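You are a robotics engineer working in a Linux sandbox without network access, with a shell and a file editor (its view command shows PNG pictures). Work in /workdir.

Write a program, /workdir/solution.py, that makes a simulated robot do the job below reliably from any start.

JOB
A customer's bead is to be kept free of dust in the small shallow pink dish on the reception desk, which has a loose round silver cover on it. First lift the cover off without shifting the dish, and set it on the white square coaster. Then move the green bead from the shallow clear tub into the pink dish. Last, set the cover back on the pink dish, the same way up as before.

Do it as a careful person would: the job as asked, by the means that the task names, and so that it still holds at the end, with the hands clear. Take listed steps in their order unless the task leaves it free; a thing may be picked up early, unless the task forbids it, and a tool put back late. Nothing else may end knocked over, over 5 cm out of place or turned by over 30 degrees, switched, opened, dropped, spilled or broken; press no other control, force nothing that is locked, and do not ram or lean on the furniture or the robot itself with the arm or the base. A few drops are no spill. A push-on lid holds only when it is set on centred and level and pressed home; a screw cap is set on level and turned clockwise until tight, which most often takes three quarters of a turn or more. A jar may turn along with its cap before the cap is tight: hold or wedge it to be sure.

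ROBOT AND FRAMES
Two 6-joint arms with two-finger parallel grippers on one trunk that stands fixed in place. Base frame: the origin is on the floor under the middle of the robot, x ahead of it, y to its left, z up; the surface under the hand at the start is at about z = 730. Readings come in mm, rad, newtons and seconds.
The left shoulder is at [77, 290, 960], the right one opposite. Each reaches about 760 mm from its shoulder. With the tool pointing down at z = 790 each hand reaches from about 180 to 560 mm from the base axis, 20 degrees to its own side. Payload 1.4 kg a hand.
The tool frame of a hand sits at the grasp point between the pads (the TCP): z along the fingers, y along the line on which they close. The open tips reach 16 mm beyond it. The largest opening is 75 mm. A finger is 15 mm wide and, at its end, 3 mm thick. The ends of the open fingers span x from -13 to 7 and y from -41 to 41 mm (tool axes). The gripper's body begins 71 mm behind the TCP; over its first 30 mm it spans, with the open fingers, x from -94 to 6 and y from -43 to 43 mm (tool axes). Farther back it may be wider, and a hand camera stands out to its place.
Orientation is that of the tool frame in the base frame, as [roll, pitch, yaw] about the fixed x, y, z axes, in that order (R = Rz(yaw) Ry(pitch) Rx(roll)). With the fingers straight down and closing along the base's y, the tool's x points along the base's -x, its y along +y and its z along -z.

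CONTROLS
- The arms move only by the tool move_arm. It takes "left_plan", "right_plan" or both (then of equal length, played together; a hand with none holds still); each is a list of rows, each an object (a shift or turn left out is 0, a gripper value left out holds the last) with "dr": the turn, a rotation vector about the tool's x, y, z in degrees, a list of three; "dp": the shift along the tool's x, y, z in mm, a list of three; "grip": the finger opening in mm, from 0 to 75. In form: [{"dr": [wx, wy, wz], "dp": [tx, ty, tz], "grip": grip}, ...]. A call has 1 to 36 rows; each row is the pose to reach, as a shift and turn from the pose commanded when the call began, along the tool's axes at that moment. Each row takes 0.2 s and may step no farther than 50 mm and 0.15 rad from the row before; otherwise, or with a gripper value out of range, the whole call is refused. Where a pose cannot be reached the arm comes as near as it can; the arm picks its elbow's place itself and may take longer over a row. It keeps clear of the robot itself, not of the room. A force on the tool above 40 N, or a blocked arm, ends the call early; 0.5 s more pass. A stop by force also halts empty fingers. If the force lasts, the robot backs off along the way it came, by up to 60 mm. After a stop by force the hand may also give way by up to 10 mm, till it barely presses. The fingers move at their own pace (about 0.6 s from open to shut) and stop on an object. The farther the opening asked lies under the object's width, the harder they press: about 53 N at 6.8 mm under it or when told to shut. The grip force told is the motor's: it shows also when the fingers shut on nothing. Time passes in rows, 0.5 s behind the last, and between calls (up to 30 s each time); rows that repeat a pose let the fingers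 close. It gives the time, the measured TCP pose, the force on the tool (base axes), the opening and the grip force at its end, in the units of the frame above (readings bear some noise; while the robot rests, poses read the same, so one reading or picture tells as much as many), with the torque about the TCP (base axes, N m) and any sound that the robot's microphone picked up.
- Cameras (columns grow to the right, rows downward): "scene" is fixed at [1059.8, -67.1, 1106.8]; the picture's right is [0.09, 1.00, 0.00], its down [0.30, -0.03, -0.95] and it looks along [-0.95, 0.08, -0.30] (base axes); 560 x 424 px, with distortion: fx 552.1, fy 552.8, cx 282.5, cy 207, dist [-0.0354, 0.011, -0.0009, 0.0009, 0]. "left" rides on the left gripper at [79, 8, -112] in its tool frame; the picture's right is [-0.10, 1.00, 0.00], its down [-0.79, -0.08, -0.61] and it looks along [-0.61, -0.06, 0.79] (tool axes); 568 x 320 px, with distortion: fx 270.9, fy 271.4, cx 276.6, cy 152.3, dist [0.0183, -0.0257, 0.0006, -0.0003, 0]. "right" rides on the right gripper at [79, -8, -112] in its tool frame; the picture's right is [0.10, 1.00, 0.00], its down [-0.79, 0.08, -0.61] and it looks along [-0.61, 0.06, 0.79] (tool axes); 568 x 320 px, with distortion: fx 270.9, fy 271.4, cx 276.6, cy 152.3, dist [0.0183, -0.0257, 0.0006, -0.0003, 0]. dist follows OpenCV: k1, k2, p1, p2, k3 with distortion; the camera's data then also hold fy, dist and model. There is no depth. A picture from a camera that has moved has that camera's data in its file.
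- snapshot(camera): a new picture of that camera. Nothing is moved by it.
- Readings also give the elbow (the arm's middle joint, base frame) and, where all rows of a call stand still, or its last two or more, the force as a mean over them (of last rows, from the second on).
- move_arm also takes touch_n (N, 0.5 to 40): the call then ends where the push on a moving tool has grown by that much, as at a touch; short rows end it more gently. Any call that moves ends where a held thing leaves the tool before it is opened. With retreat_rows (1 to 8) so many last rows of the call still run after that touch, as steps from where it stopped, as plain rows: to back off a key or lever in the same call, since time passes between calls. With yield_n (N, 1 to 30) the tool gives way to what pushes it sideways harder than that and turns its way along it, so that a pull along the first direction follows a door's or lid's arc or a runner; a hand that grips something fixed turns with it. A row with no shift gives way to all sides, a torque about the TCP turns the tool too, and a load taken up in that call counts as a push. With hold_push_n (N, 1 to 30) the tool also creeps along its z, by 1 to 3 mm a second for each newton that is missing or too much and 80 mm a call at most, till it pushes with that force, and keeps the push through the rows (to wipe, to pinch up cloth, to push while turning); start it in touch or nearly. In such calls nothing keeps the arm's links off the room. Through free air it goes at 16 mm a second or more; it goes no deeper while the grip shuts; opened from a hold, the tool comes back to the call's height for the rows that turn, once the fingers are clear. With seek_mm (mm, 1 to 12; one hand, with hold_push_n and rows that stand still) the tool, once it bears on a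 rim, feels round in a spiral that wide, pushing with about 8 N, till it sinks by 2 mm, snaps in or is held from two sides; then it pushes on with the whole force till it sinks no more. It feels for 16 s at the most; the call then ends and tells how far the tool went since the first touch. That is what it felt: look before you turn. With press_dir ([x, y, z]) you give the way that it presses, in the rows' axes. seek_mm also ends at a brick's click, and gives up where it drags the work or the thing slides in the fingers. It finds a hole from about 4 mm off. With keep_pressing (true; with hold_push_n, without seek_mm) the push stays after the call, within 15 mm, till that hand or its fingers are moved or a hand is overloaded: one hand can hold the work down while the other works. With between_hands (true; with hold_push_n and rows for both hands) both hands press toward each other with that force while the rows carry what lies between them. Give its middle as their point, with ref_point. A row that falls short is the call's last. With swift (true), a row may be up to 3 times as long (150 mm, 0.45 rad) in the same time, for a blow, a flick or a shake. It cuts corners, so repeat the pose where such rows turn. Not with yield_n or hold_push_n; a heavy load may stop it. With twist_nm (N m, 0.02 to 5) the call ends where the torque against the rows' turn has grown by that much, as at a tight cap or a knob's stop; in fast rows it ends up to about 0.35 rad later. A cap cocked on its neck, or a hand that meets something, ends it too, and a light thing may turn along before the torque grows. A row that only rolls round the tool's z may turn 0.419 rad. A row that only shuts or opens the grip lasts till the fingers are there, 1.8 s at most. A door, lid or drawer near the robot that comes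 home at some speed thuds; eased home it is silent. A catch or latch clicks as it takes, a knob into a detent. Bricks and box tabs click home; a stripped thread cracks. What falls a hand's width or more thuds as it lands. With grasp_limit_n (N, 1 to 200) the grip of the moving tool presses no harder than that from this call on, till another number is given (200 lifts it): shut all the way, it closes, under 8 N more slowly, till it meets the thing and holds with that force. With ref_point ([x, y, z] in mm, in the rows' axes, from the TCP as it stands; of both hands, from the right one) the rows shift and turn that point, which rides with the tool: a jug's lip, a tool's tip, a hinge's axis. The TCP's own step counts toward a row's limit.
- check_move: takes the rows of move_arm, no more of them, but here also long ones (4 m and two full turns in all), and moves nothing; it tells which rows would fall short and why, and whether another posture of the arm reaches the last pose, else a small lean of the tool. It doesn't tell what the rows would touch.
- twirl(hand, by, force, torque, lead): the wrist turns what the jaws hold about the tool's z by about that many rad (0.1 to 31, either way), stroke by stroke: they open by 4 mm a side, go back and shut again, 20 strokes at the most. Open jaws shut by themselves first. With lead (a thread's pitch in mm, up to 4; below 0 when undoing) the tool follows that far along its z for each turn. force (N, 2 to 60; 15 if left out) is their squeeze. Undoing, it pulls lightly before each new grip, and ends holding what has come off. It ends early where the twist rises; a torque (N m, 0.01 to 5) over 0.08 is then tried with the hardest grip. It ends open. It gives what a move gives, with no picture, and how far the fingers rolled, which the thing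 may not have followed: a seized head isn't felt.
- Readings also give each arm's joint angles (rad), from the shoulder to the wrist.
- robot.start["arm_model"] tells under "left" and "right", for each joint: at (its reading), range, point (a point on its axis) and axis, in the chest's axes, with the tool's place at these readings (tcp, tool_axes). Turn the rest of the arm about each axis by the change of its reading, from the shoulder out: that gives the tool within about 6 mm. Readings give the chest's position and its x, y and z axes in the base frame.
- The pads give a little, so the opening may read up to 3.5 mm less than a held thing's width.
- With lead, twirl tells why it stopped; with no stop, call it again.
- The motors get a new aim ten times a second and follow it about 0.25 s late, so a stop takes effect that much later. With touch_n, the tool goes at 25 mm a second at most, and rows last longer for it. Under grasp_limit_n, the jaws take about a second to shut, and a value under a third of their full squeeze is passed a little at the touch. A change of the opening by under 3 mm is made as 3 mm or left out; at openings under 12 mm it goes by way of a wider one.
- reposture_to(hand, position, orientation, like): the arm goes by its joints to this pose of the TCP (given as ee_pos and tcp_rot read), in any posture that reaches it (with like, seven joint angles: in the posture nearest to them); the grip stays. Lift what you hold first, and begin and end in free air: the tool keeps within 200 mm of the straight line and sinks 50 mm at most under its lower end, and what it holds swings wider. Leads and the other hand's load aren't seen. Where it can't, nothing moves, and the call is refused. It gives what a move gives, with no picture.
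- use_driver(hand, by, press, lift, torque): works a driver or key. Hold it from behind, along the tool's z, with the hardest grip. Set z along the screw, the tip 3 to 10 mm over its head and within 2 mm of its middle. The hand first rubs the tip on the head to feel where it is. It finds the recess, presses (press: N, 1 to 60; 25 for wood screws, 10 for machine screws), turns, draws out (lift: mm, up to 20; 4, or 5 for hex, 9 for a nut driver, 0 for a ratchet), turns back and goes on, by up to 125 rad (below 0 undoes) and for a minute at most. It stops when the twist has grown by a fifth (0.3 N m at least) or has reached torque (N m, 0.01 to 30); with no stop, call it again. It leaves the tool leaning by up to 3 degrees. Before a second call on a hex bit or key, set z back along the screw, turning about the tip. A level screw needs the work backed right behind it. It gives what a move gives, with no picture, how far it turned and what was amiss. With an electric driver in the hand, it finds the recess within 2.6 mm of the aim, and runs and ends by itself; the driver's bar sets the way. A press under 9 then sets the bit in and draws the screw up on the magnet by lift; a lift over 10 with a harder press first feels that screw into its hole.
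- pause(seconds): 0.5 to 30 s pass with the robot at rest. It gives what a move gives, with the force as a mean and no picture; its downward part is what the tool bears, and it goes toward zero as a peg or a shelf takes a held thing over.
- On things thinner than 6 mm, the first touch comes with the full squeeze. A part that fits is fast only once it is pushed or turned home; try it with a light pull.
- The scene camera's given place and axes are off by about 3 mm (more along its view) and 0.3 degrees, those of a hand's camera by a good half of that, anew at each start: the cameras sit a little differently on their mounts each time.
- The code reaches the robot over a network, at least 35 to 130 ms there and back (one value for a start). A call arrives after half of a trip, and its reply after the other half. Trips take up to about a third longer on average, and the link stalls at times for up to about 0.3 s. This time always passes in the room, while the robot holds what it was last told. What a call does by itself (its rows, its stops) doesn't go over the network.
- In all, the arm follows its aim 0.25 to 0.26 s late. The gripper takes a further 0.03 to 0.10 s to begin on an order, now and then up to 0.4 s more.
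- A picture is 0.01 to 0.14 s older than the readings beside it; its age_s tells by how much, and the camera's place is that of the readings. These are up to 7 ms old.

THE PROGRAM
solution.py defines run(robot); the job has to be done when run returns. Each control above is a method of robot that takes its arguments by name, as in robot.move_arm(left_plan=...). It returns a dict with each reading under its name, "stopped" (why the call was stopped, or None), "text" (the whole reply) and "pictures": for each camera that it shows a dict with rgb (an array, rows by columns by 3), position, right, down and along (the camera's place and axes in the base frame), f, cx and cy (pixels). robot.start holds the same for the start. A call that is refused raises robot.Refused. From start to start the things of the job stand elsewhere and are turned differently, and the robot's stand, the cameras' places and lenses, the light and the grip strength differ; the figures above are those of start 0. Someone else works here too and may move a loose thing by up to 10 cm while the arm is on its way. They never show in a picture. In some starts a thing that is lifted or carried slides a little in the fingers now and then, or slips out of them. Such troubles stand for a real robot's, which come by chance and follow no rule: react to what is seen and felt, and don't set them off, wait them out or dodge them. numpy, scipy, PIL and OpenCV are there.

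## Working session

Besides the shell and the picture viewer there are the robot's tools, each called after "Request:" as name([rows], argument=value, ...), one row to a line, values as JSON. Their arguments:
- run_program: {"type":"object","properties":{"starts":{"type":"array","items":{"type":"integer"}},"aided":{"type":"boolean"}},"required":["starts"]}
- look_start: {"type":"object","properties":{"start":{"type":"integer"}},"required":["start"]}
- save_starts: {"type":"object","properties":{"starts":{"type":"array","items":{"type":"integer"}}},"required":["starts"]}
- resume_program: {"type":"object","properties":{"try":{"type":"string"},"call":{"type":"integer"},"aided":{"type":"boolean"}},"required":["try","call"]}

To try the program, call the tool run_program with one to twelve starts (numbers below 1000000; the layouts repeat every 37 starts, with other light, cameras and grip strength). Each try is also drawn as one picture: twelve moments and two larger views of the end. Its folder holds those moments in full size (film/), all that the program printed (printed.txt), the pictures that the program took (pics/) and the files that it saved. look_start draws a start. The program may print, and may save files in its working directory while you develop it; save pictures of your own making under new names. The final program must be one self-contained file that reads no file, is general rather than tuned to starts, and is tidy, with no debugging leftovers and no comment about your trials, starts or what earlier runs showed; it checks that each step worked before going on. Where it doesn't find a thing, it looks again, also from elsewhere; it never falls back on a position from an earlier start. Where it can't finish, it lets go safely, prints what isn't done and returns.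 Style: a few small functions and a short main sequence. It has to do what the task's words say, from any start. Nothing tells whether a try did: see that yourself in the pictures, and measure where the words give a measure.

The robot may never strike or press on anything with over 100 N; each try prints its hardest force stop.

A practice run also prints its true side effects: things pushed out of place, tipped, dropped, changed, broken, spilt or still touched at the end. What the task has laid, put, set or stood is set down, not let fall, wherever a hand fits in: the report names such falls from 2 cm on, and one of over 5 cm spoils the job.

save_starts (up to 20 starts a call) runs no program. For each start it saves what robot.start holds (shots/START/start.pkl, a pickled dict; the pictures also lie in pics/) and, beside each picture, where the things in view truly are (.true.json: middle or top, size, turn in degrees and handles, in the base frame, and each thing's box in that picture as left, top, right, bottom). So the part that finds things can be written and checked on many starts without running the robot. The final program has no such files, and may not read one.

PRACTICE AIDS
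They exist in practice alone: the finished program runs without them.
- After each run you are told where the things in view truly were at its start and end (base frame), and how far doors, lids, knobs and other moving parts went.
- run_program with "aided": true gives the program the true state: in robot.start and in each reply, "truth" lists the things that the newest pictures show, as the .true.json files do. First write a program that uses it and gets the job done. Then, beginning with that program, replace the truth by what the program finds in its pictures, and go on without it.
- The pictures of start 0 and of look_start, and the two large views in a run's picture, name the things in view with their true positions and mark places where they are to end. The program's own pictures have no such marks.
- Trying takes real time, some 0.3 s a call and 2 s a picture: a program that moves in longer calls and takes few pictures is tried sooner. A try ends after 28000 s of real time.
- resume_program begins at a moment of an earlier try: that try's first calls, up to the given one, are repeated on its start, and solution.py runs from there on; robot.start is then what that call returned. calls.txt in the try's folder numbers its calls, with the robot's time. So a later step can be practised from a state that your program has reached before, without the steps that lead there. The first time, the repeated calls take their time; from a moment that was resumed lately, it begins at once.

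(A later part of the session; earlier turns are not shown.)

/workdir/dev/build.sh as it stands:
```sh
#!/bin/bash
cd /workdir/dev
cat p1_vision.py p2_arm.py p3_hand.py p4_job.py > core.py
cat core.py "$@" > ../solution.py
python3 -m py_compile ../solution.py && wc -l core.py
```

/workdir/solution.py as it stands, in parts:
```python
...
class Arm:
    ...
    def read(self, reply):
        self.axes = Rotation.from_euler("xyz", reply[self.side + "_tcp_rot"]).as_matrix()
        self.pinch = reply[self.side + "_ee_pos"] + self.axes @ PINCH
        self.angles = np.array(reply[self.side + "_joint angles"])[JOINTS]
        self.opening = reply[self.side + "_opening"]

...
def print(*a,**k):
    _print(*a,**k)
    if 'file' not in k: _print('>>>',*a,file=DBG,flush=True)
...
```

```bash
cd /workdir/runs && for d in 020_start*; do echo == $d; grep -A9 "^STALE" $d/debug.txt | grep -E "STALE|coaster:|dish:|snapshot scene" | cut -c1-190; done
```

```text
== 020_start0
STALE setting the cover on the coaster [55.  27.7  0. ]
    coaster: [415.4 171.1 728.4] spin [ 0.   0.  63.7] lean [0.3 1.2] m0.61 s0.39  err [24.4 -9.9 -1.6]
STALE moving the bead into the dish [-63.7 -47.9   0. ]
    dish: none (r36)
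  #59 snapshot scene
    dish: [439.6  -8.9 727.4] spin [-0.  -0.   1.4] lean [-0.  -0.3] m1.00 s1.00  err [-10.4   1.1  -2.6]
STALE setting the cover back on the dish [-54.8  53.3   0. ]
    dish: none (r36)
  #92 snapshot scene
    dish: [440.5  -8.9 727.6] spin [-0.  -0.  -8.6] lean [-0.  -0.3] m1.00 s1.00  err [-9.5  1.1 -2.4]
== 020_start11
STALE setting the cover on the coaster [ 50.4 -27.3   0. ]
    coaster: [490.8 227.5 730.3] spin [-0.   0.  63.5] lean [-1.8  0.6] m0.77 s0.31  err [ 8.8 -9.5  0.3]
STALE moving the bead into the dish [-33.7  -5.6   0. ]
    dish: [502.2  42.3 732. ] spin [-0.   0.  -6.8] lean [-1.5  0.2] m1.00 s0.73  err [2.2 2.3 2. ]
STALE setting the cover back on the dish [-69.1  53.8   0. ]
    dish: none (r36)
  #87 snapshot scene
    dish: [497.3  28.9 728.9] spin [0.  0.  6.7] lean [ 0.1 -0.1] m1.00 s1.00  err [ -2.7 -11.1  -1.1]
== 020_start17
STALE setting the cover on the coaster [-32.3  12.4   0. ]
    coaster: [544.  169.1 729. ] spin [ 0.   0.  80.6] lean [0.9 0.1] m1.00 s0.64  err [ 1.  -1.9 -1. ]
STALE moving the bead into the dish [-4.3 66.1  0. ]
    dish: [456.5  -7.1 732.5] spin [-0.  -0.  24.9] lean [-1.6 -0.4] m1.00 s0.43  err [6.5 2.9 2.5]
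STALE setting the cover back on the dish [-54.5 -77.8   0. ]
    dish: [450.6 -12.8 733.2] spin [-0.   0.  35.2] lean [ 0.7 -0.2] m1.00 s0.47  err [ 0.6 -2.8  3.2]
== 020_start22
STALE setting the cover on the coaster [-83.1 -24.2   0. ]
    coaster: none (r36)
  #28 snapshot scene
STALE moving the bead into the dish [-11.9 -49.3   0. ]
    dish: [503.2  -7.7 731.6] spin [0.  0.  5.3] lean [1.5 0.2] m1.00 s0.72  err [3.2 2.3 1.6]
STALE setting the cover back on the dish [-68.2  -4.    0. ]
    dish: none (r36)
  #97 snapshot scene
    dish: [493.4 -14.4 726.4] spin [  0.   -0.  -13.4] lean [ 0.3 -0.3] m1.00 s1.00  err [-6.6 -4.4 -3.6]
== 020_start28
STALE setting the cover on the coaster [-62.4  73.5   0. ]
    coaster: none (r36)
  #26 snapshot scene
STALE moving the bead into the dish [ 55.3 -13.2   0. ]
    dish: [449.9 -53.  733.9] spin [ -0.   -0.  -18.6] lean [-0.6 -1.8] m1.00 s0.59  err [-0.1  7.   3.9]
STALE setting the cover back on the dish [-15.4  54.5   0. ]
    dish: [450.6 -70.8 733.3] spin [ 0.   0.  -9.2] lean [-0.2 -1.2] m1.00 s0.32  err [  0.6 -10.8   3.3]
== 020_start3
STALE setting the cover on the coaster [-27.4  87.4   0. ]
    coaster: none (r36)
  #20 snapshot scene
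STALE moving the bead into the dish [-39.1  28.7   0. ]
    dish: [499.3  -6.5 734.7] spin [0.  0.  1.2] lean [1.7 0.6] m1.00 s0.90  err [-0.7  3.5  4.7]
STALE setting the cover back on the dish [-36.8  57.4   0. ]
    dish: [502.1 -14.3 731.7] spin [ -0.    0.  -15.7] lean [-2.   0.4] m1.00 s0.18  err [ 2.1 -4.3  1.7]
== 020_start33
STALE setting the cover on the coaster [-23.4 -49.1   0. ]
    coaster: [364.7 119.2 730.3] spin [-0.  -0.  -0.9] lean [-0.  -0.1] m0.62 s0.58  err [  2.7 -18.8   0.3]
STALE moving the bead into the dish [ 64.2 -27.2   0. ]
    dish: [450.7 -11.8 730.3] spin [ -0.   -0.  -18.7] lean [-2.4  0.2] m1.00 s0.61  err [ 0.7 -1.8  0.3]
STALE setting the cover back on the dish [14.5 72.2  0. ]
    dish: none (r36)
  #105 snapshot scene
    dish: none (r60)
== 020_start6
STALE setting the cover on the coaster [ 29.1 -54.9   0. ]
    coaster: [527.6 108.  730.7] spin [-0.  -0.  58.1] lean [-0.8  0.3] m0.58 s0.34  err [ 27.6 -14.    0.7]
STALE moving the bead into the dish [-43.1   9.3   0. ]
    dish: [450.9  -1.4 733.4] spin [-0. -0. -6.] lean [ 0.2 -1.5] m1.00 s0.79  err [0.9 8.6 3.4]
STALE setting the cover back on the dish [31.9 28.2  0. ]
    dish: [449.5 -10.7 732.1] spin [ 0.   0.  -4.3] lean [-0.8  1. ] m1.00 s0.53  err [-0.5 -0.7  2.1]
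```

```bash
cd /workdir/runs && for s in 0 6 33; do echo == $s; awk '/^STALE setting the cover on the coaster/{p=1} p{print} /^STEP/{if(p) exit}' 020_start$s/debug.txt | cut -c1-200; done; awk '/^STALE setting the cover back/{p=1} p{print} /^STEP/{if(p) exit}' 020_start33/debug.txt | cut -c1-200
```

```text
== 0
STALE setting the cover on the coaster [55.  27.7  0. ]
  #20 settle miss [ 0.4 -0.  -0.5]
  #21 settle miss [ 2.2 -0.3  0.8]
      truth cover [450. -10. 752. -90.   0. 766.] -> [443. 208. 757. -67.   0. 771.]
  #22 snapshot left
    cover: [444.6 208.5 755.5] spin [ 0.1 -0.1 37.3] lean [0.4 0.9] m0.83 s0.68 handle-pinch [-0.7  0.2  0.4] err [ 1.6  0.5 -1.5]
    coaster: [415.4 171.1 728.4] spin [ 0.   0.  63.7] lean [0.3 1.2] m0.61 s0.39  err [24.4 -9.9 -1.6]
  #23 settle miss [2.  0.9 0.3]
      truth cover [443. 208. 757. -67.   0. 771.] -> [411. 170. 759. -68.   0. 773.]
  #24 snapshot left
    cover: [413.4 170.2 757.1] spin [-0.1 -0.3 37.1] lean [0.5 0.9] m0.89 s0.69 handle-pinch [-0.7  0.2  0.3] err [ 2.4  0.2 -1.9]
    coaster: [393.2 181.7 728.1] spin [ 0.   0.  63.7] lean [0.8 1. ] m1.00 s0.38  err [ 2.2  0.7 -1.9]
  #25 settle miss [-0.   0.7 -0.7]
      truth cover [411. 170. 759. -68.   0. 773.] -> [392. 180. 760. -67.   0. 773.]
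  #26 snapshot left
    cover: [393.2 181.  757.7] spin [-0.2 -0.4 37.8] lean [0.5 0.9] m0.90 s0.68 handle-pinch [-0.7  0.2  0.3] err [ 1.2  1.  -2.3]
    coaster: [392.8 182.2 728.2] spin [ 0.   0.  63.9] lean [0.6 1.3] m1.00 s0.44  err [ 1.8  1.2 -1.8]
  #27 settle miss [0.9 0.1 2.3]
      truth cover [392. 180. 760. -67.   0. 773.] -> [390. 181. 736. -67.   0. 749.]
  #28 snapshot left
    cover: [392.  182.1 733.3] spin [-0.2 -0.2 44.3] lean [0.5 0.9] m0.83 s0.68 handle-pinch [-0.5  0.1  0.2] err [ 2.   1.1 -2.7]
    coaster: [392.4 182.  727.9] spin [ 0.   0.  63.8] lean [0.7 1.1] m1.00 s0.82  err [ 1.4  1.  -2.1]
  #29 down [ 0.8 -0.5 -0.8] miss [ 1.1 -0.1  0.7]
  #30 grip 40 -> 39.8 [392.1 181.7 751.1]
     creep [0.1 0.1 0. ]
  #31 rise [393.3 182.  785.6] 39.8
      truth cover [390. 181. 736. -67.   0. 749.] -> [390. 181. 734. -67.   0. 747.]
  #34 snapshot left
    cover: [389.2 181.2 732.5] spin [ 0.5 -0.6  3.2] lean [0.6 0.7] m0.77 s0.94  err [-0.8  0.2 -1.5]
    coaster: [392.2 180.5 727.8] spin [ 0.   0.  63.9] lean [0.6 1.1] m1.00 s1.00  err [ 1.2 -0.5 -2.2]
    covers True
  #34 rise [347.  199.8 827. ] 74.8
  #35 rise [ 290.9 -250.   931.2] 75.0
STEP setting the cover on the coaster True
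== 6
STALE setting the cover on the coaster [ 29.1 -54.9   0. ]
  #20 settle miss [ 1.5 -0.4  0.5]
  #22 settle miss [ 2.3 -1.3  1.3]
      truth cover [450. -10. 752. -90.   0. 766.] -> [526.  67. 756. -75.   0. 770.]
  #23 snapshot left
    cover: [526.9  66.3 757.2] spin [ 0.2  0.1 38.8] lean [-0.9  0.6] m0.79 s0.68 handle-pinch [ 0.3 -0.2 -0.1] err [ 0.9 -0.7  1.2]
    coaster: [527.6 108.  730.7] spin [-0.  -0.  58.1] lean [-0.8  0.3] m0.58 s0.34  err [ 27.6 -14.    0.7]
  #24 settle miss [ 1.7 -0.6  2.2]
      truth cover [526.  67. 756. -75.   0. 770.] -> [525. 109. 757. -74.   0. 771.]
  #25 snapshot left
    cover: [525.8 108.6 757.5] spin [ 0.2  0.4 43.7] lean [-1.   0.5] m0.85 s0.68 handle-pinch [ 0.3 -0.2 -0.1] err [ 0.8 -0.4  0.5]
    coaster: [502.2 122.4 730.6] spin [-0.  -0.  58.2] lean [-0.9  0.5] m1.00 s0.36  err [2.2 0.4 0.6]
  #26 settle miss [ 1.  -0.5  1.9]
      truth cover [525. 109. 757. -74.   0. 771.] -> [500. 124. 758. -75.   0. 771.]
  #27 snapshot left
    cover: [501.  123.  757.6] spin [ 0.2  0.3 48.2] lean [-1.   0.5] m0.79 s0.68 handle-pinch [ 0.4 -0.2 -0.1] err [ 1.  -1.  -0.4]
    coaster: [501.4 121.  730.1] spin [-0.  -0.  58.1] lean [-1.1  0.6] m1.00 s0.48  err [ 1.4 -1.   0.1]
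  #28 settle miss [ 0.3 -0.1  0.9]
      truth cover [500. 124. 758. -75.   0. 771.] -> [500. 123. 736. -74.   0. 750.]
  #29 snapshot left
    cover: [501.4 121.  736.4] spin [-0.3 -0.2 53.1] lean [-1.   0.4] m0.74 s0.68 handle-pinch [ 0.6 -0.3 -0.4] err [ 1.4 -2.   0.4]
    coaster: [501.3 120.2 730.6] spin [-0.   0.  58.1] lean [-1.2  0.6] m1.00 s0.81  err [ 1.3 -1.8  0.6]
  #30 down [-0.2 -1.1 -2.1] miss [ 1.5 -0.9  0.2]
  #31 grip 40 -> 40.0 [499.4 120.9 754.1]
     creep [ 0.4 -0.3  0.1]
  #32 rise [499.6 121.9 786.8] 40.0
      truth cover [500. 123. 736. -74.   0. 750.] -> [498. 122. 734. -74.   0. 747.]
  #35 snapshot left
    cover: [496.  119.2 734. ] spin [-0.1 -1.2  9.8] lean [-1.   0.3] m0.81 s0.97  err [-2.  -2.8  0. ]
    coaster: [500.3 118.1 729.4] spin [-0.   0.  58.1] lean [-1.   0.6] m1.00 s1.00  err [ 0.3 -3.9 -0.6]
    covers True
  #35 rise [456.6 138.6 828.6] 75.0
  #36 rise [ 290.5 -250.1  931.5] 75.0
STEP setting the cover on the coaster True
== 33
STALE setting the cover on the coaster [-23.4 -49.1   0. ]
  #30 settle miss [ 2.1 -0.8  1.7]
  #31 settle miss [ 1.9 -2.3  1.1]
      truth cover [450. -10. 752. -90.   0. 766.] -> [337.  90. 757. -90.   1. 771.]
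  #32 snapshot left
    cover: [337.8  87.1 757.2] spin [ 0.2  0.2 -1.7] lean [0.1 0. ] m0.83 s0.66 handle-pinch [ 1.7 -1.5  1.9] err [ 0.8 -2.9  0.2]
    coaster: [364.7 119.2 730.3] spin [-0.  -0.  -0.9] lean [-0.  -0.1] m0.62 s0.58  err [  2.7 -18.8   0.3]
  #33 settle miss [ 2.  -0.6  2.4]
      truth cover [337.  90. 757. -90.   1. 771.] -> [361. 122. 757. -91.   1. 771.]
  #34 snapshot left
    cover: [362.3 120.  757. ] spin [ 0.3  0.2 -2. ] lean [0.2 0.1] m0.88 s0.66 handle-pinch [ 1.4 -1.4  2. ] err [ 1.3 -2.  -0. ]
    coaster: [364.6 136.3 730.2] spin [-0.  -0.  -0.7] lean [-0.1  0.1] m1.00 s0.53  err [ 2.6 -1.7  0.2]
  #35 settle miss [ 0.2  0.7 -0.5]
      truth cover [361. 122. 757. -91.   1. 771.] -> [363. 138. 761. -90.   0. 774.]
  #36 snapshot left
    cover: [364.6 135.7 759.7] spin [ 0.2 -0.6 -0.9] lean [0.2 0.1] m0.81 s0.65 handle-pinch [ 1.4 -1.4  2. ] err [ 1.6 -2.3 -1.3]
    coaster: [363.3 135.7 729.6] spin [-0.  -0.  -0.9] lean [-0.2 -0.2] m1.00 s0.57  err [ 1.3 -2.3 -0.4]
  #37 settle miss [1.3 0.3 0.3]
      truth cover [363. 138. 761. -90.   0. 774.] -> [360. 137. 737. -91.   1. 751.]
  #38 snapshot left
    cover: [362.1 135.3 736.6] spin [-0.1  0.2 -1.8] lean [0.  0.1] m0.90 s0.65 handle-pinch [ 1.6 -1.5  1.9] err [ 2.1 -1.7 -0.4]
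    coaster: [363.9 136.4 729.9] spin [-0.  -0.  -0.5] lean [0.1 0. ] m0.97 s0.80  err [ 1.9 -1.6 -0.1]
  #39 down [ 2.   1.6 -2.9] miss [1.2 0.6 0.5]
  #40 grip 40 -> 39.8 [361.5 138.  751.1]
     creep [0.2 0.2 0.2]
  #41 rise [361.6 137.8 787.1] 39.8
      truth cover [360. 137. 737. -91.   1. 751.] -> [361. 138. 734. -91.   0. 747.]
  #44 snapshot left
    cover: [360.5 136.7 733.7] spin [-0.1 -0.8 -4.6] lean [ 0.1 -0.1] m0.89 s0.96  err [-0.5 -1.3 -0.3]
    coaster: [363.3 135.4 729.4] spin [-0.  -0.  -0.5] lean [0.2 0.1] m1.00 s1.00  err [ 1.3 -2.6 -0.6]
    covers True
  #44 rise [321.7 159.1 831.6] 75.0
  #45 rise [ 288.9 -247.7  931.4] 75.0
STEP setting the cover on the coaster True
STALE setting the cover back on the dish [14.5 72.2  0. ]
  #103 settle miss [-0.1  0.1 -0.1]
  #103 settle miss [-0.1  0.1 -0.1]
      truth cover [361. 138. 734. -91.   0. 747.] -> [465.  59. 777. -95.   0. 790.]
  #104 snapshot left
    cover: [466.   58.1 777.9] spin [ 0.2  0.5 -3.6] lean [0.2 0.2] m0.73 s0.70 handle-pinch [-1.1  0.8 -1. ] err [ 1.  -0.9  0.9]
    dish: none (r36)
  #104 rise [467.3  57.3 798.4] 19.6
  #105 snapshot scene
    dish: none (r60)
    dish: none (r60)
  #107 snapshot right
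    dish: [456.6 -10.5 726.4] spin [-0.  0.  2.] lean [-2.9  0.7] m1.00 s1.00  err [ 6.6 -0.5 -3.6]
  #109 settle miss [-0.7  1.1 -2.1]
  #110 settle miss [ 0.7  0.6 -1.8]
      truth cover [465.  59. 777. -95.   0. 790.] -> [ 455.   -9.  773. -102.    0.  787.]
  #111 snapshot left
    cover: [456.  -11.3 775.1] spin [ 0.3 -0.5 -8.1] lean [ 0.1 -0.1] m0.81 s0.69 handle-pinch [-1.1  0.7 -1.2] err [ 1.  -2.3  2.1]
    dish: [451.7 -12.9 731.4] spin [-0.  -0.   0.4] lean [ 0.4 -0.1] m1.00 s0.57  err [ 1.7 -2.9  1.4]
  #112 settle miss [ 0.6 -0.5  4.2]
      truth cover [ 455.   -9.  773. -102.    0.  787.] -> [ 450.  -10.  772. -102.    0.  786.]
  #113 snapshot left
    cover: [451.  -12.3 774.2] spin [ 0.6 -0.1 -7.9] lean [0.1 0. ] m0.83 s0.69 handle-pinch [-1.1  0.7 -1.2] err [ 1.  -2.3  2.2]
    dish: [451.5 -13.2 731.5] spin [ 0.  -0.  -1.3] lean [ 0.2 -0. ] m1.00 s0.52  err [ 1.5 -3.2  1.5]
  #115 settle miss [ 0.4 -0.1  0.1]
      truth cover [ 450.  -10.  772. -102.    0.  786.] -> [ 450.  -10.  755. -102.    1.  769.]
  #116 snapshot left
    cover: [451.3 -12.9 756.9] spin [  0.8  -0.6 -11. ] lean [0.1 0.1] m0.77 s0.70 handle-pinch [-1.   0.7 -1.2] err [ 1.3 -2.9  1.9]
    dish: [451.1 -13.4 731.8] spin [ 0.  -0.   2.5] lean [ 0.1 -0. ] m1.00 s0.40  err [ 1.1 -3.4  1.8]
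  #117 down [-0.4 -0.5 -3.4] miss [-0.1 -0.1 -0.1]
  #118 grip 40 -> 39.5 [452.1 -14.1 774.1]
     creep [ 0.3  0.2 -0.3]
  #119 rise [452.  -13.7 796. ] 39.5
      truth cover [ 450.  -10.  755. -102.    1.  769.] -> [ 450.  -11.  752. -102.    0.  766.]
  #122 snapshot left
    cover: [451.  -14.9 752.8] spin [-0.1 -0.3 -0.5] lean [0.1 0.1] m0.77 s0.91  err [ 1.  -3.9  0.8]
    dish: [451.1 -14.4 731.2] spin [ 0.  -0.   7.6] lean [0.1 0. ] m1.00 s0.35  err [ 1.1 -4.4  1.2]
    covers True
    holds_bead False
  #122 rise [413.3  16.  827.3] 75.0
  #123 rise [ 288.6 -251.5  930.3] 75.0
STEP setting the cover back on the dish True
```

```bash
cd /workdir/dev && ./build.sh && cd .. && awk 'length>120{print FILENAME": "FNR": "length}' solution.py; grep -nE "truth|pickle|open\(|dprint|debug|TODO|aided" solution.py; python3 - <<'EOF'
import ast,re,collections
src=open('/workdir/solution.py').read(); t=ast.parse(src)
defs=set()
for n in ast.walk(t):
    if isinstance(n,(ast.FunctionDef,ast.ClassDef)): defs.add(n.name)
    if isinstance(n,(ast.Import,ast.ImportFrom)):
        for a in n.names: defs.add((a.asname or a.name).split('.')[0])
    if isinstance(n,ast.Name) and isinstance(n.ctx,ast.Store): defs.add(n.id)
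    if isinstance(n,ast.Attribute) and isinstance(n.ctx,ast.Store): defs.add(n.attr)
use=collections.Counter()
for n in ast.walk(t):
    if isinstance(n,ast.Name) and isinstance(n.ctx,ast.Load): use[n.id]+=1
    if isinstance(n,ast.Attribute) and isinstance(n.ctx,ast.Load): use[n.attr]+=1
print('unused:',sorted(d for d in defs if not use[d]))
L=sorted(((n.end_lineno-n.lineno+1,n.name) for n in ast.walk(t) if isinstance(n,ast.FunctionDef)),reverse=True)
print(L[:8],len(L))
EOF
cp solution.py dev/final_candidate_1.py; md5sum solution.py
```

```text
803 core.py
unused: ['_']
[(29, 'fit'), (22, 'set_on'), (21, 'pick'), (21, 'outline'), (20, 'scan'), (19, 'transfer'), (15, 'send'), (15, 'plan_grasp')] 81
53d0ea889fff40d3d62b7d84b174b9af  solution.py
```

Request:
run_program(starts=[1400,1401,1402,1403,1404,1405,1406,1407,1408,1409,1410,1411], aided=false)

```text
start 1400: the program ran to its end; ended at 230 s after 121 calls; force stops 0; side effects: none; picture: runs/021_start1400/film.png
truly, at the start (base frame, mm): plug middle [450.0, -10.0, 766.0], turned -90.0 degrees; blank coaster middle [332.0, 188.0, 732.0], turned -179.0 degrees; letter bead middle [490.0, -180.0, 742.0], turned -90.0 degrees; resin mould middle [450.0, -10.0, 741.0], turned -90.0 degrees; lidded tub middle [494.0, -184.0, 749.0], turned -90.0 degrees; price stand middle [520.0, -323.0, 880.0], turned -178.0 degrees; water bottle middle [659.0, -234.0, 864.0], turned -90.0 degrees; block frame middle [350.0, -487.0, 1120.0], turned -98.0 degrees; mobile phone middle [686.0, -83.0, 734.0], turned 10.0 degrees; drink flask lid middle [712.0, 207.0, 878.0], turned -90.0 degrees; craft case lid middle [498.0, 469.0, 791.0], turned to -0.0 degrees (shut 0.0, open 115.0); drink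 flask middle [712.0, 207.0, 793.0], turned -90.0 degrees; craft case middle [498.0, 469.0, 755.0], turned -58.0 degrees
truly, at the end (base frame, mm): plug middle [449.0, -10.0, 766.0], turned -83.0 degrees; blank coaster middle [332.0, 188.0, 732.0], turned -179.0 degrees; resin mould middle [450.0, -10.0, 741.0], turned -90.0 degrees; price stand middle [520.0, -323.0, 880.0], turned -178.0 degrees; lidded tub middle [494.0, -184.0, 749.0], turned -90.0 degrees; block frame middle [350.0, -487.0, 1120.0], turned -98.0 degrees; craft case lid middle [498.0, 469.0, 791.0], turned to -0.0 degrees (shut 0.0, open 115.0); craft case middle [498.0, 469.0, 755.0], turned -58.0 degrees; water bottle middle [659.0, -234.0, 864.0], turned -90.0 degrees; drink flask lid middle [712.0, 207.0, 878.0], turned -90.0 degrees
truly, parts that move: craft case lid turns from 0 (shut) to 115 (open) degrees: -0 at the start, -0 to -0 on the way, -0 at the end
While setting the cover on the coaster: the left arm was stopped (stopped in row 13 (left hand): the held thing left the tool; the commanded pose is now the measured one).
Done: the bead lies in the dish and the cover is back on it.

start 1401: the program ran to its end; ended at 172 s after 92 calls; force stops 0; side effects: none; picture: runs/021_start1401/film.png
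truly, at the start (base frame, mm): plug middle [450.0, -60.0, 766.0], turned -90.0 degrees; blank coaster middle [324.0, 55.0, 732.0], turned -6.0 degrees; letter bead middle [490.0, -230.0, 742.0], turned -90.0 degrees; resin mould middle [450.0, -60.0, 741.0], turned -90.0 degrees; price stand middle [520.0, -373.0, 880.0], turned -178.0 degrees; lidded tub middle [494.0, -234.0, 749.0], turned -90.0 degrees; lid middle [659.0, -284.0, 993.0], turned -90.0 degrees; water bottle middle [659.0, -284.0, 864.0], turned -90.0 degrees; block frame middle [350.0, -537.0, 1120.0], turned -98.0 degrees; mobile phone middle [686.0, -133.0, 734.0], turned 10.0 degrees; drink flask lid middle [712.0, 157.0, 878.0], turned -90.0 degrees; craft case lid middle [498.0, 419.0, 791.0], turned to -0.0 degrees (shut 0.0, open 115.0); drink flask middle [712.0, 157.0, 793.0], turned -90.0 degrees; craft case middle [498.0, 419.0, 755.0], turned -58.0 degrees
truly, at the end (base frame, mm): plug middle [449.0, -60.0, 766.0], turned -102.0 degrees; blank coaster middle [323.0, 55.0, 732.0], turned -6.0 degrees; letter bead middle [449.0, -61.0, 742.0], turned -60.0 degrees; resin mould middle [450.0, -60.0, 741.0], turned -90.0 degrees; price stand middle [520.0, -373.0, 880.0], turned -178.0 degrees; lidded tub middle [494.0, -234.0, 749.0], turned -90.0 degrees; craft case lid middle [498.0, 419.0, 791.0], turned to -0.0 degrees (shut 0.0, open 115.0); craft case middle [498.0, 419.0, 755.0], turned -58.0 degrees; block frame middle [350.0, -537.0, 1120.0], turned -98.0 degrees; lid middle [659.0, -284.0, 993.0], turned -90.0 degrees; water bottle middle [659.0, -284.0, 864.0], turned -90.0 degrees
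truly, parts that move: craft case lid turns from 0 (shut) to 115 (open) degrees: -0 at the start, -0 to -0 on the way, -0 at the end
Done: the bead lies in the dish and the cover is back on it.

start 1402: the program ran to its end; ended at 167 s after 90 calls; force stops 0; side effects: none; picture: runs/021_start1402/film.png
truly, at the start (base frame, mm): plug middle [450.0, -10.0, 766.0], turned -90.0 degrees; blank coaster middle [362.0, 138.0, 732.0], turned 92.0 degrees; letter bead middle [490.0, -180.0, 742.0], turned -90.0 degrees; resin mould middle [450.0, -10.0, 741.0], turned -90.0 degrees; lidded tub middle [494.0, -184.0, 749.0], turned -90.0 degrees; price stand middle [520.0, -323.0, 880.0], turned -178.0 degrees; lid middle [659.0, -234.0, 993.0], turned -90.0 degrees; water bottle middle [659.0, -234.0, 864.0], turned -90.0 degrees; block frame middle [350.0, -487.0, 1120.0], turned -98.0 degrees; mobile phone middle [686.0, -83.0, 734.0], turned 10.0 degrees; drink flask lid middle [712.0, 207.0, 878.0], turned -90.0 degrees; drink flask middle [712.0, 207.0, 793.0], turned -90.0 degrees; craft case lid middle [498.0, 469.0, 791.0], turned to -0.0 degrees (shut 0.0, open 115.0)
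truly, at the end (base frame, mm): plug middle [452.0, -12.0, 766.0], turned -87.0 degrees; blank coaster middle [362.0, 138.0, 732.0], turned 92.0 degrees; resin mould middle [450.0, -10.0, 741.0], turned -90.0 degrees; price stand middle [520.0, -323.0, 880.0], turned -178.0 degrees; lidded tub middle [494.0, -184.0, 749.0], turned -90.0 degrees; block frame middle [350.0, -487.0, 1120.0], turned -98.0 degrees; craft case lid middle [498.0, 469.0, 791.0], turned to -0.0 degrees (shut 0.0, open 115.0); craft case middle [498.0, 469.0, 755.0], turned -58.0 degrees; lid middle [659.0, -234.0, 993.0], turned -90.0 degrees; water bottle middle [659.0, -234.0, 864.0], turned -90.0 degrees; drink flask lid middle [712.0, 207.0, 878.0], turned -90.0 degrees
truly, parts that move: craft case lid turns from 0 (shut) to 115 (open) degrees: -0 at the start, -0 to -0 on the way, -0 at the end
Done: the bead lies in the dish and the cover is back on it.

start 1403: the program ran to its end; ended at 182 s after 94 calls; force stops 0; side effects: none; picture: runs/021_start1403/film.png
truly, at the start (base frame, mm): plug middle [450.0, -60.0, 766.0], turned -90.0 degrees; blank coaster middle [387.0, 124.0, 732.0], turned 126.0 degrees; letter bead middle [490.0, -230.0, 742.0], turned -90.0 degrees; resin mould middle [450.0, -60.0, 741.0], turned -90.0 degrees; lidded tub middle [494.0, -234.0, 749.0], turned -90.0 degrees; price stand middle [520.0, -373.0, 880.0], turned -178.0 degrees; block frame middle [350.0, -537.0, 1120.0], turned -98.0 degrees; water bottle middle [659.0, -284.0, 864.0], turned -90.0 degrees
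truly, at the end (base frame, mm): plug middle [451.0, -61.0, 766.0], turned -83.0 degrees; blank coaster middle [387.0, 124.0, 732.0], turned 126.0 degrees; resin mould middle [450.0, -60.0, 741.0], turned -90.0 degrees; price stand middle [520.0, -373.0, 880.0], turned -178.0 degrees; lidded tub middle [494.0, -234.0, 749.0], turned -90.0 degrees; craft case lid middle [498.0, 419.0, 791.0], turned to -0.0 degrees (shut 0.0, open 115.0); craft case middle [498.0, 419.0, 755.0], turned -58.0 degrees; block frame middle [350.0, -537.0, 1120.0], turned -98.0 degrees; water bottle middle [659.0, -284.0, 864.0], turned -90.0 degrees; drink flask lid middle [712.0, 157.0, 878.0], turned -90.0 degrees
truly, parts that move: craft case lid turns from 0 (shut) to 115 (open) degrees: -0 at the start, -0 to -0 on the way, -0 at the end
Done: the bead lies in the dish and the cover is back on it.

start 1404: the program ran to its end; ended at 220 s after 117 calls; force stops 0; side effects: none; picture: runs/021_start1404/film.png
truly, at the start (base frame, mm): plug middle [450.0, -10.0, 766.0], turned -90.0 degrees; blank coaster middle [334.0, 103.0, 732.0], turned -63.0 degrees; letter bead middle [490.0, -180.0, 742.0], turned -90.0 degrees; resin mould middle [450.0, -10.0, 741.0], turned -90.0 degrees; lidded tub middle [494.0, -184.0, 749.0], turned -90.0 degrees; price stand middle [520.0, -323.0, 880.0], turned -178.0 degrees; block frame middle [350.0, -487.0, 1120.0], turned -98.0 degrees; water bottle middle [659.0, -234.0, 864.0], turned -90.0 degrees; drink flask lid middle [712.0, 207.0, 878.0], turned -90.0 degrees; craft case lid middle [498.0, 469.0, 791.0], turned to -0.0 degrees (shut 0.0, open 115.0); craft case middle [498.0, 469.0, 755.0], turned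 -58.0 degrees
truly, at the end (base frame, mm): plug middle [450.0, -11.0, 766.0], turned -84.0 degrees; blank coaster middle [334.0, 103.0, 732.0], turned -63.0 degrees; resin mould middle [450.0, -11.0, 741.0], turned -90.0 degrees; price stand middle [520.0, -323.0, 880.0], turned -178.0 degrees; lidded tub middle [494.0, -184.0, 749.0], turned -90.0 degrees; block frame middle [350.0, -487.0, 1120.0], turned -98.0 degrees; craft case lid middle [498.0, 469.0, 791.0], turned to -0.0 degrees (shut 0.0, open 115.0); craft case middle [498.0, 469.0, 755.0], turned -58.0 degrees; water bottle middle [659.0, -234.0, 864.0], turned -90.0 degrees; drink flask lid middle [712.0, 207.0, 878.0], turned -90.0 degrees
truly, parts that move: craft case lid turns from 0 (shut) to 115 (open) degrees: -0 at the start, -0 to -0 on the way, -0 at the end
While setting the cover on the coaster: the left arm was stopped (stopped in row 6 (left hand): the held thing left the tool; the commanded pose is now the measured one).
Done: the bead lies in the dish and the cover is back on it.

start 1405: the program ran to its end; ended at 293 s after 148 calls; force stops 0; side effects: none; picture: runs/021_start1405/film.png
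truly, at the start (base frame, mm): plug middle [450.0, -10.0, 766.0], turned -90.0 degrees; blank coaster middle [524.0, 143.0, 732.0], turned -99.0 degrees; letter bead middle [490.0, -180.0, 742.0], turned -90.0 degrees; resin mould middle [450.0, -10.0, 741.0], turned -90.0 degrees; price stand middle [520.0, -323.0, 880.0], turned -178.0 degrees; lidded tub middle [494.0, -184.0, 749.0], turned -90.0 degrees; water bottle middle [659.0, -234.0, 864.0], turned -90.0 degrees; block frame middle [350.0, -487.0, 1120.0], turned -98.0 degrees; drink flask lid middle [712.0, 207.0, 878.0], turned -90.0 degrees; craft case lid middle [498.0, 469.0, 791.0], turned to -0.0 degrees (shut 0.0, open 115.0); drink flask middle [712.0, 207.0, 793.0], turned -90.0 degrees; craft case middle [498.0, 469.0, 755.0], turned -58.0 degrees; mobile phone middle [686.0, -83.0, 734.0], turned 10.0 degrees
truly, at the end (base frame, mm): plug middle [452.0, -12.0, 766.0], turned -82.0 degrees; blank coaster middle [524.0, 143.0, 732.0], turned -99.0 degrees; resin mould middle [450.0, -10.0, 741.0], turned -90.0 degrees; price stand middle [520.0, -323.0, 880.0], turned -178.0 degrees; lidded tub middle [494.0, -184.0, 749.0], turned -90.0 degrees; block frame middle [350.0, -487.0, 1120.0], turned -98.0 degrees; craft case lid middle [498.0, 469.0, 791.0], turned to -0.0 degrees (shut 0.0, open 115.0); craft case middle [498.0, 469.0, 755.0], turned -58.0 degrees; lid middle [659.0, -234.0, 993.0], turned -90.0 degrees; water bottle middle [659.0, -234.0, 864.0], turned -90.0 degrees; drink flask lid middle [712.0, 207.0, 878.0], turned -90.0 degrees
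truly, parts that move: craft case lid turns from 0 (shut) to 115 (open) degrees: -0 at the start, -0 to -0 on the way, -0 at the end
While setting the cover back on the dish: the left arm was stopped (stopped in row 5 (left hand): the held thing left the tool; the commanded pose is now the measured one).
Done: the bead lies in the dish and the cover is back on it.

start 1406: the program ran to its end; ended at 324 s after 165 calls; force stops 0; side effects: none; picture: runs/021_start1406/film.png
truly, at the start (base frame, mm): plug middle [450.0, -10.0, 766.0], turned -90.0 degrees; blank coaster middle [391.0, 181.0, 732.0], turned 66.0 degrees; letter bead middle [490.0, -180.0, 742.0], turned -90.0 degrees; resin mould middle [450.0, -10.0, 741.0], turned -90.0 degrees; price stand middle [520.0, -323.0, 880.0], turned -178.0 degrees; lidded tub middle [494.0, -184.0, 749.0], turned -90.0 degrees; lid middle [659.0, -234.0, 993.0], turned -90.0 degrees; water bottle middle [659.0, -234.0, 864.0], turned -90.0 degrees; mobile phone middle [686.0, -83.0, 734.0], turned 10.0 degrees; drink flask lid middle [712.0, 207.0, 878.0], turned -90.0 degrees; craft case lid middle [498.0, 469.0, 791.0], turned to -0.0 degrees (shut 0.0, open 115.0); drink flask middle [712.0, 207.0, 793.0], turned -90.0 degrees
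truly, at the end (base frame, mm): plug middle [450.0, -9.0, 766.0], turned -92.0 degrees; blank coaster middle [391.0, 181.0, 732.0], turned 66.0 degrees; resin mould middle [450.0, -10.0, 741.0], turned -90.0 degrees; price stand middle [520.0, -323.0, 880.0], turned -178.0 degrees; lidded tub middle [494.0, -184.0, 749.0], turned -90.0 degrees; craft case lid middle [498.0, 469.0, 791.0], turned to -0.0 degrees (shut 0.0, open 115.0); craft case middle [498.0, 469.0, 755.0], turned -58.0 degrees; lid middle [659.0, -234.0, 993.0], turned -90.0 degrees; water bottle middle [659.0, -234.0, 864.0], turned -90.0 degrees; drink flask lid middle [712.0, 207.0, 878.0], turned -90.0 degrees
truly, parts that move: craft case lid turns from 0 (shut) to 115 (open) degrees: -0 at the start, -0 to -0 on the way, -0 at the end
While moving the bead into the dish: the right arm was stopped (stopped in row 9 (right hand): the held thing left the tool; the commanded pose is now the measured one).
While moving the bead into the dish: the bead is not where it was.
Done: the bead lies in the dish and the cover is back on it.

start 1407: the program ran to its end; ended at 304 s after 150 calls; force stops 0; side effects: none; picture: runs/021_start1407/film.png
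truly, at the start (base frame, mm): plug middle [500.0, -10.0, 766.0], turned -90.0 degrees; blank coaster middle [477.0, 164.0, 732.0], turned 5.0 degrees; letter bead middle [540.0, -180.0, 742.0], turned -90.0 degrees; resin mould middle [500.0, -10.0, 741.0], turned -90.0 degrees; lidded tub middle [544.0, -184.0, 749.0], turned -90.0 degrees; price stand middle [570.0, -323.0, 880.0], turned -178.0 degrees; block frame middle [400.0, -487.0, 1120.0], turned -98.0 degrees; water bottle middle [709.0, -234.0, 864.0], turned -90.0 degrees
truly, at the end (base frame, mm): plug middle [501.0, -10.0, 766.0], turned -97.0 degrees; blank coaster middle [477.0, 163.0, 732.0], turned 5.0 degrees; resin mould middle [500.0, -10.0, 741.0], turned -90.0 degrees; price stand middle [570.0, -323.0, 880.0], turned -178.0 degrees; block frame middle [400.0, -487.0, 1120.0], turned -98.0 degrees; lidded tub middle [544.0, -184.0, 749.0], turned -90.0 degrees; craft case lid middle [548.0, 469.0, 791.0], turned to -0.0 degrees (shut 0.0, open 115.0); craft case middle [548.0, 469.0, 755.0], turned -58.0 degrees; water bottle middle [709.0, -234.0, 864.0], turned -90.0 degrees
truly, parts that move: craft case lid turns from 0 (shut) to 115 (open) degrees: -0 at the start, -0 to -0 on the way, -0 at the end
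While setting the cover back on the dish: the left arm was stopped (stopped in row 11 (left hand): the held thing left the tool; the commanded pose is now the measured one).
Done: the bead lies in the dish and the cover is back on it.

start 1408: the program ran to its end; ended at 169 s after 83 calls; force stops 0; side effects: none; picture: runs/021_start1408/film.png
truly, at the start (base frame, mm): plug middle [500.0, 40.0, 766.0], turned -90.0 degrees; blank coaster middle [378.0, 244.0, 732.0], turned -180.0 degrees; letter bead middle [540.0, -130.0, 742.0], turned -90.0 degrees; resin mould middle [500.0, 40.0, 741.0], turned -90.0 degrees; lidded tub middle [544.0, -133.0, 749.0], turned -90.0 degrees; price stand middle [570.0, -273.0, 880.0], turned -178.0 degrees; craft case lid middle [548.0, 520.0, 791.0], turned to -0.0 degrees (shut 0.0, open 115.0); craft case middle [548.0, 520.0, 755.0], turned -58.0 degrees; drink flask lid middle [762.0, 258.0, 878.0], turned -90.0 degrees; drink flask middle [762.0, 258.0, 793.0], turned -90.0 degrees; lid middle [709.0, -184.0, 993.0], turned -90.0 degrees; water bottle middle [709.0, -184.0, 864.0], turned -90.0 degrees
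truly, at the end (base frame, mm): plug middle [500.0, 40.0, 766.0], turned -94.0 degrees; blank coaster middle [378.0, 244.0, 732.0], turned 180.0 degrees; resin mould middle [500.0, 40.0, 741.0], turned -90.0 degrees; price stand middle [570.0, -273.0, 880.0], turned -178.0 degrees; lidded tub middle [544.0, -133.0, 749.0], turned -90.0 degrees; craft case lid middle [548.0, 520.0, 791.0], turned to -0.0 degrees (shut 0.0, open 115.0); craft case middle [548.0, 520.0, 755.0], turned -58.0 degrees; lid middle [709.0, -184.0, 993.0], turned -90.0 degrees; water bottle middle [709.0, -184.0, 864.0], turned -90.0 degrees
truly, parts that move: craft case lid turns from 0 (shut) to 115 (open) degrees: -0 at the start, -0 to -0 on the way, -0 at the end
Done: the bead lies in the dish and the cover is back on it.

start 1409: the program ran to its end; ended at 170 s after 89 calls; force stops 0; side effects: none; picture: runs/021_start1409/film.png
truly, at the start (base frame, mm): plug middle [500.0, -10.0, 766.0], turned -90.0 degrees; blank coaster middle [552.0, 128.0, 732.0], turned -152.0 degrees; letter bead middle [540.0, -180.0, 742.0], turned -90.0 degrees; resin mould middle [500.0, -10.0, 741.0], turned -90.0 degrees; lidded tub middle [544.0, -184.0, 749.0], turned -90.0 degrees; price stand middle [570.0, -323.0, 880.0], turned -178.0 degrees; block frame middle [400.0, -487.0, 1120.0], turned -98.0 degrees; lid middle [709.0, -234.0, 993.0], turned -90.0 degrees; water bottle middle [709.0, -234.0, 864.0], turned -90.0 degrees
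truly, at the end (base frame, mm): plug middle [501.0, -10.0, 766.0], turned -83.0 degrees; blank coaster middle [552.0, 128.0, 732.0], turned -152.0 degrees; resin mould middle [500.0, -10.0, 741.0], turned -90.0 degrees; price stand middle [570.0, -323.0, 880.0], turned -178.0 degrees; block frame middle [400.0, -487.0, 1120.0], turned -98.0 degrees; lidded tub middle [544.0, -184.0, 749.0], turned -90.0 degrees; craft case lid middle [548.0, 469.0, 791.0], turned to -0.0 degrees (shut 0.0, open 115.0); craft case middle [548.0, 469.0, 755.0], turned -58.0 degrees; lid middle [709.0, -234.0, 993.0], turned -90.0 degrees; water bottle middle [709.0, -234.0, 864.0], turned -90.0 degrees
truly, parts that move: craft case lid turns from 0 (shut) to 115 (open) degrees: -0 at the start, -0 to -0 on the way, -0 at the end
Done: the bead lies in the dish and the cover is back on it.

start 1410: the program ran to its end; ended at 168 s after 91 calls; force stops 0; side effects: none; picture: runs/021_start1410/film.png
truly, at the start (base frame, mm): plug middle [450.0, -10.0, 766.0], turned -90.0 degrees; blank coaster middle [344.0, 102.0, 732.0], turned -91.0 degrees; letter bead middle [490.0, -180.0, 742.0], turned -90.0 degrees; resin mould middle [450.0, -10.0, 741.0], turned -90.0 degrees; price stand middle [520.0, -323.0, 880.0], turned -178.0 degrees; block frame middle [350.0, -487.0, 1120.0], turned -98.0 degrees; lidded tub middle [494.0, -184.0, 749.0], turned -90.0 degrees; water bottle middle [659.0, -234.0, 864.0], turned -90.0 degrees; drink flask lid middle [712.0, 207.0, 878.0], turned -90.0 degrees; drink flask middle [712.0, 207.0, 793.0], turned -90.0 degrees; craft case lid middle [498.0, 469.0, 791.0], turned to -0.0 degrees (shut 0.0, open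 115.0)
truly, at the end (base frame, mm): plug middle [450.0, -11.0, 766.0], turned -92.0 degrees; blank coaster middle [344.0, 103.0, 732.0], turned -91.0 degrees; resin mould middle [450.0, -10.0, 741.0], turned -90.0 degrees; price stand middle [520.0, -323.0, 880.0], turned -178.0 degrees; lidded tub middle [494.0, -184.0, 749.0], turned -90.0 degrees; block frame middle [350.0, -487.0, 1120.0], turned -98.0 degrees; craft case lid middle [498.0, 469.0, 791.0], turned to -0.0 degrees (shut 0.0, open 115.0); craft case middle [498.0, 469.0, 755.0], turned -58.0 degrees; water bottle middle [659.0, -234.0, 864.0], turned -90.0 degrees; drink flask lid middle [712.0, 207.0, 878.0], turned -90.0 degrees
truly, parts that move: craft case lid turns from 0 (shut) to 115 (open) degrees: -0 at the start, -0 to -0 on the way, -0 at the end
Done: the bead lies in the dish and the cover is back on it.

start 1411: the program ran to its end; ended at 179 s after 95 calls; force stops 0; side effects: none; picture: runs/021_start1411/film.png
truly, at the start (base frame, mm): plug middle [450.0, -60.0, 766.0], turned -90.0 degrees; blank coaster middle [479.0, 101.0, 732.0], turned 180.0 degrees; letter bead middle [490.0, -230.0, 742.0], turned -90.0 degrees; resin mould middle [450.0, -60.0, 741.0], turned -90.0 degrees; price stand middle [520.0, -373.0, 880.0], turned -178.0 degrees; lidded tub middle [494.0, -234.0, 749.0], turned -90.0 degrees; block frame middle [350.0, -537.0, 1120.0], turned -98.0 degrees; water bottle middle [659.0, -284.0, 864.0], turned -90.0 degrees
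truly, at the end (base frame, mm): plug middle [451.0, -59.0, 766.0], turned -80.0 degrees; blank coaster middle [479.0, 101.0, 732.0], turned 180.0 degrees; resin mould middle [450.0, -60.0, 741.0], turned -90.0 degrees; price stand middle [520.0, -373.0, 880.0], turned -178.0 degrees; lidded tub middle [494.0, -234.0, 749.0], turned -90.0 degrees; craft case lid middle [498.0, 419.0, 791.0], turned to -0.0 degrees (shut 0.0, open 115.0); craft case middle [498.0, 419.0, 755.0], turned -58.0 degrees; block frame middle [350.0, -537.0, 1120.0], turned -98.0 degrees; water bottle middle [659.0, -284.0, 864.0], turned -90.0 degrees; drink flask lid middle [712.0, 157.0, 878.0], turned -90.0 degrees
truly, parts that move: craft case lid turns from 0 (shut) to 115 (open) degrees: -0 at the start, -0 to -0 on the way, -0 at the end
Done: the bead lies in the dish and the cover is back on it.
```

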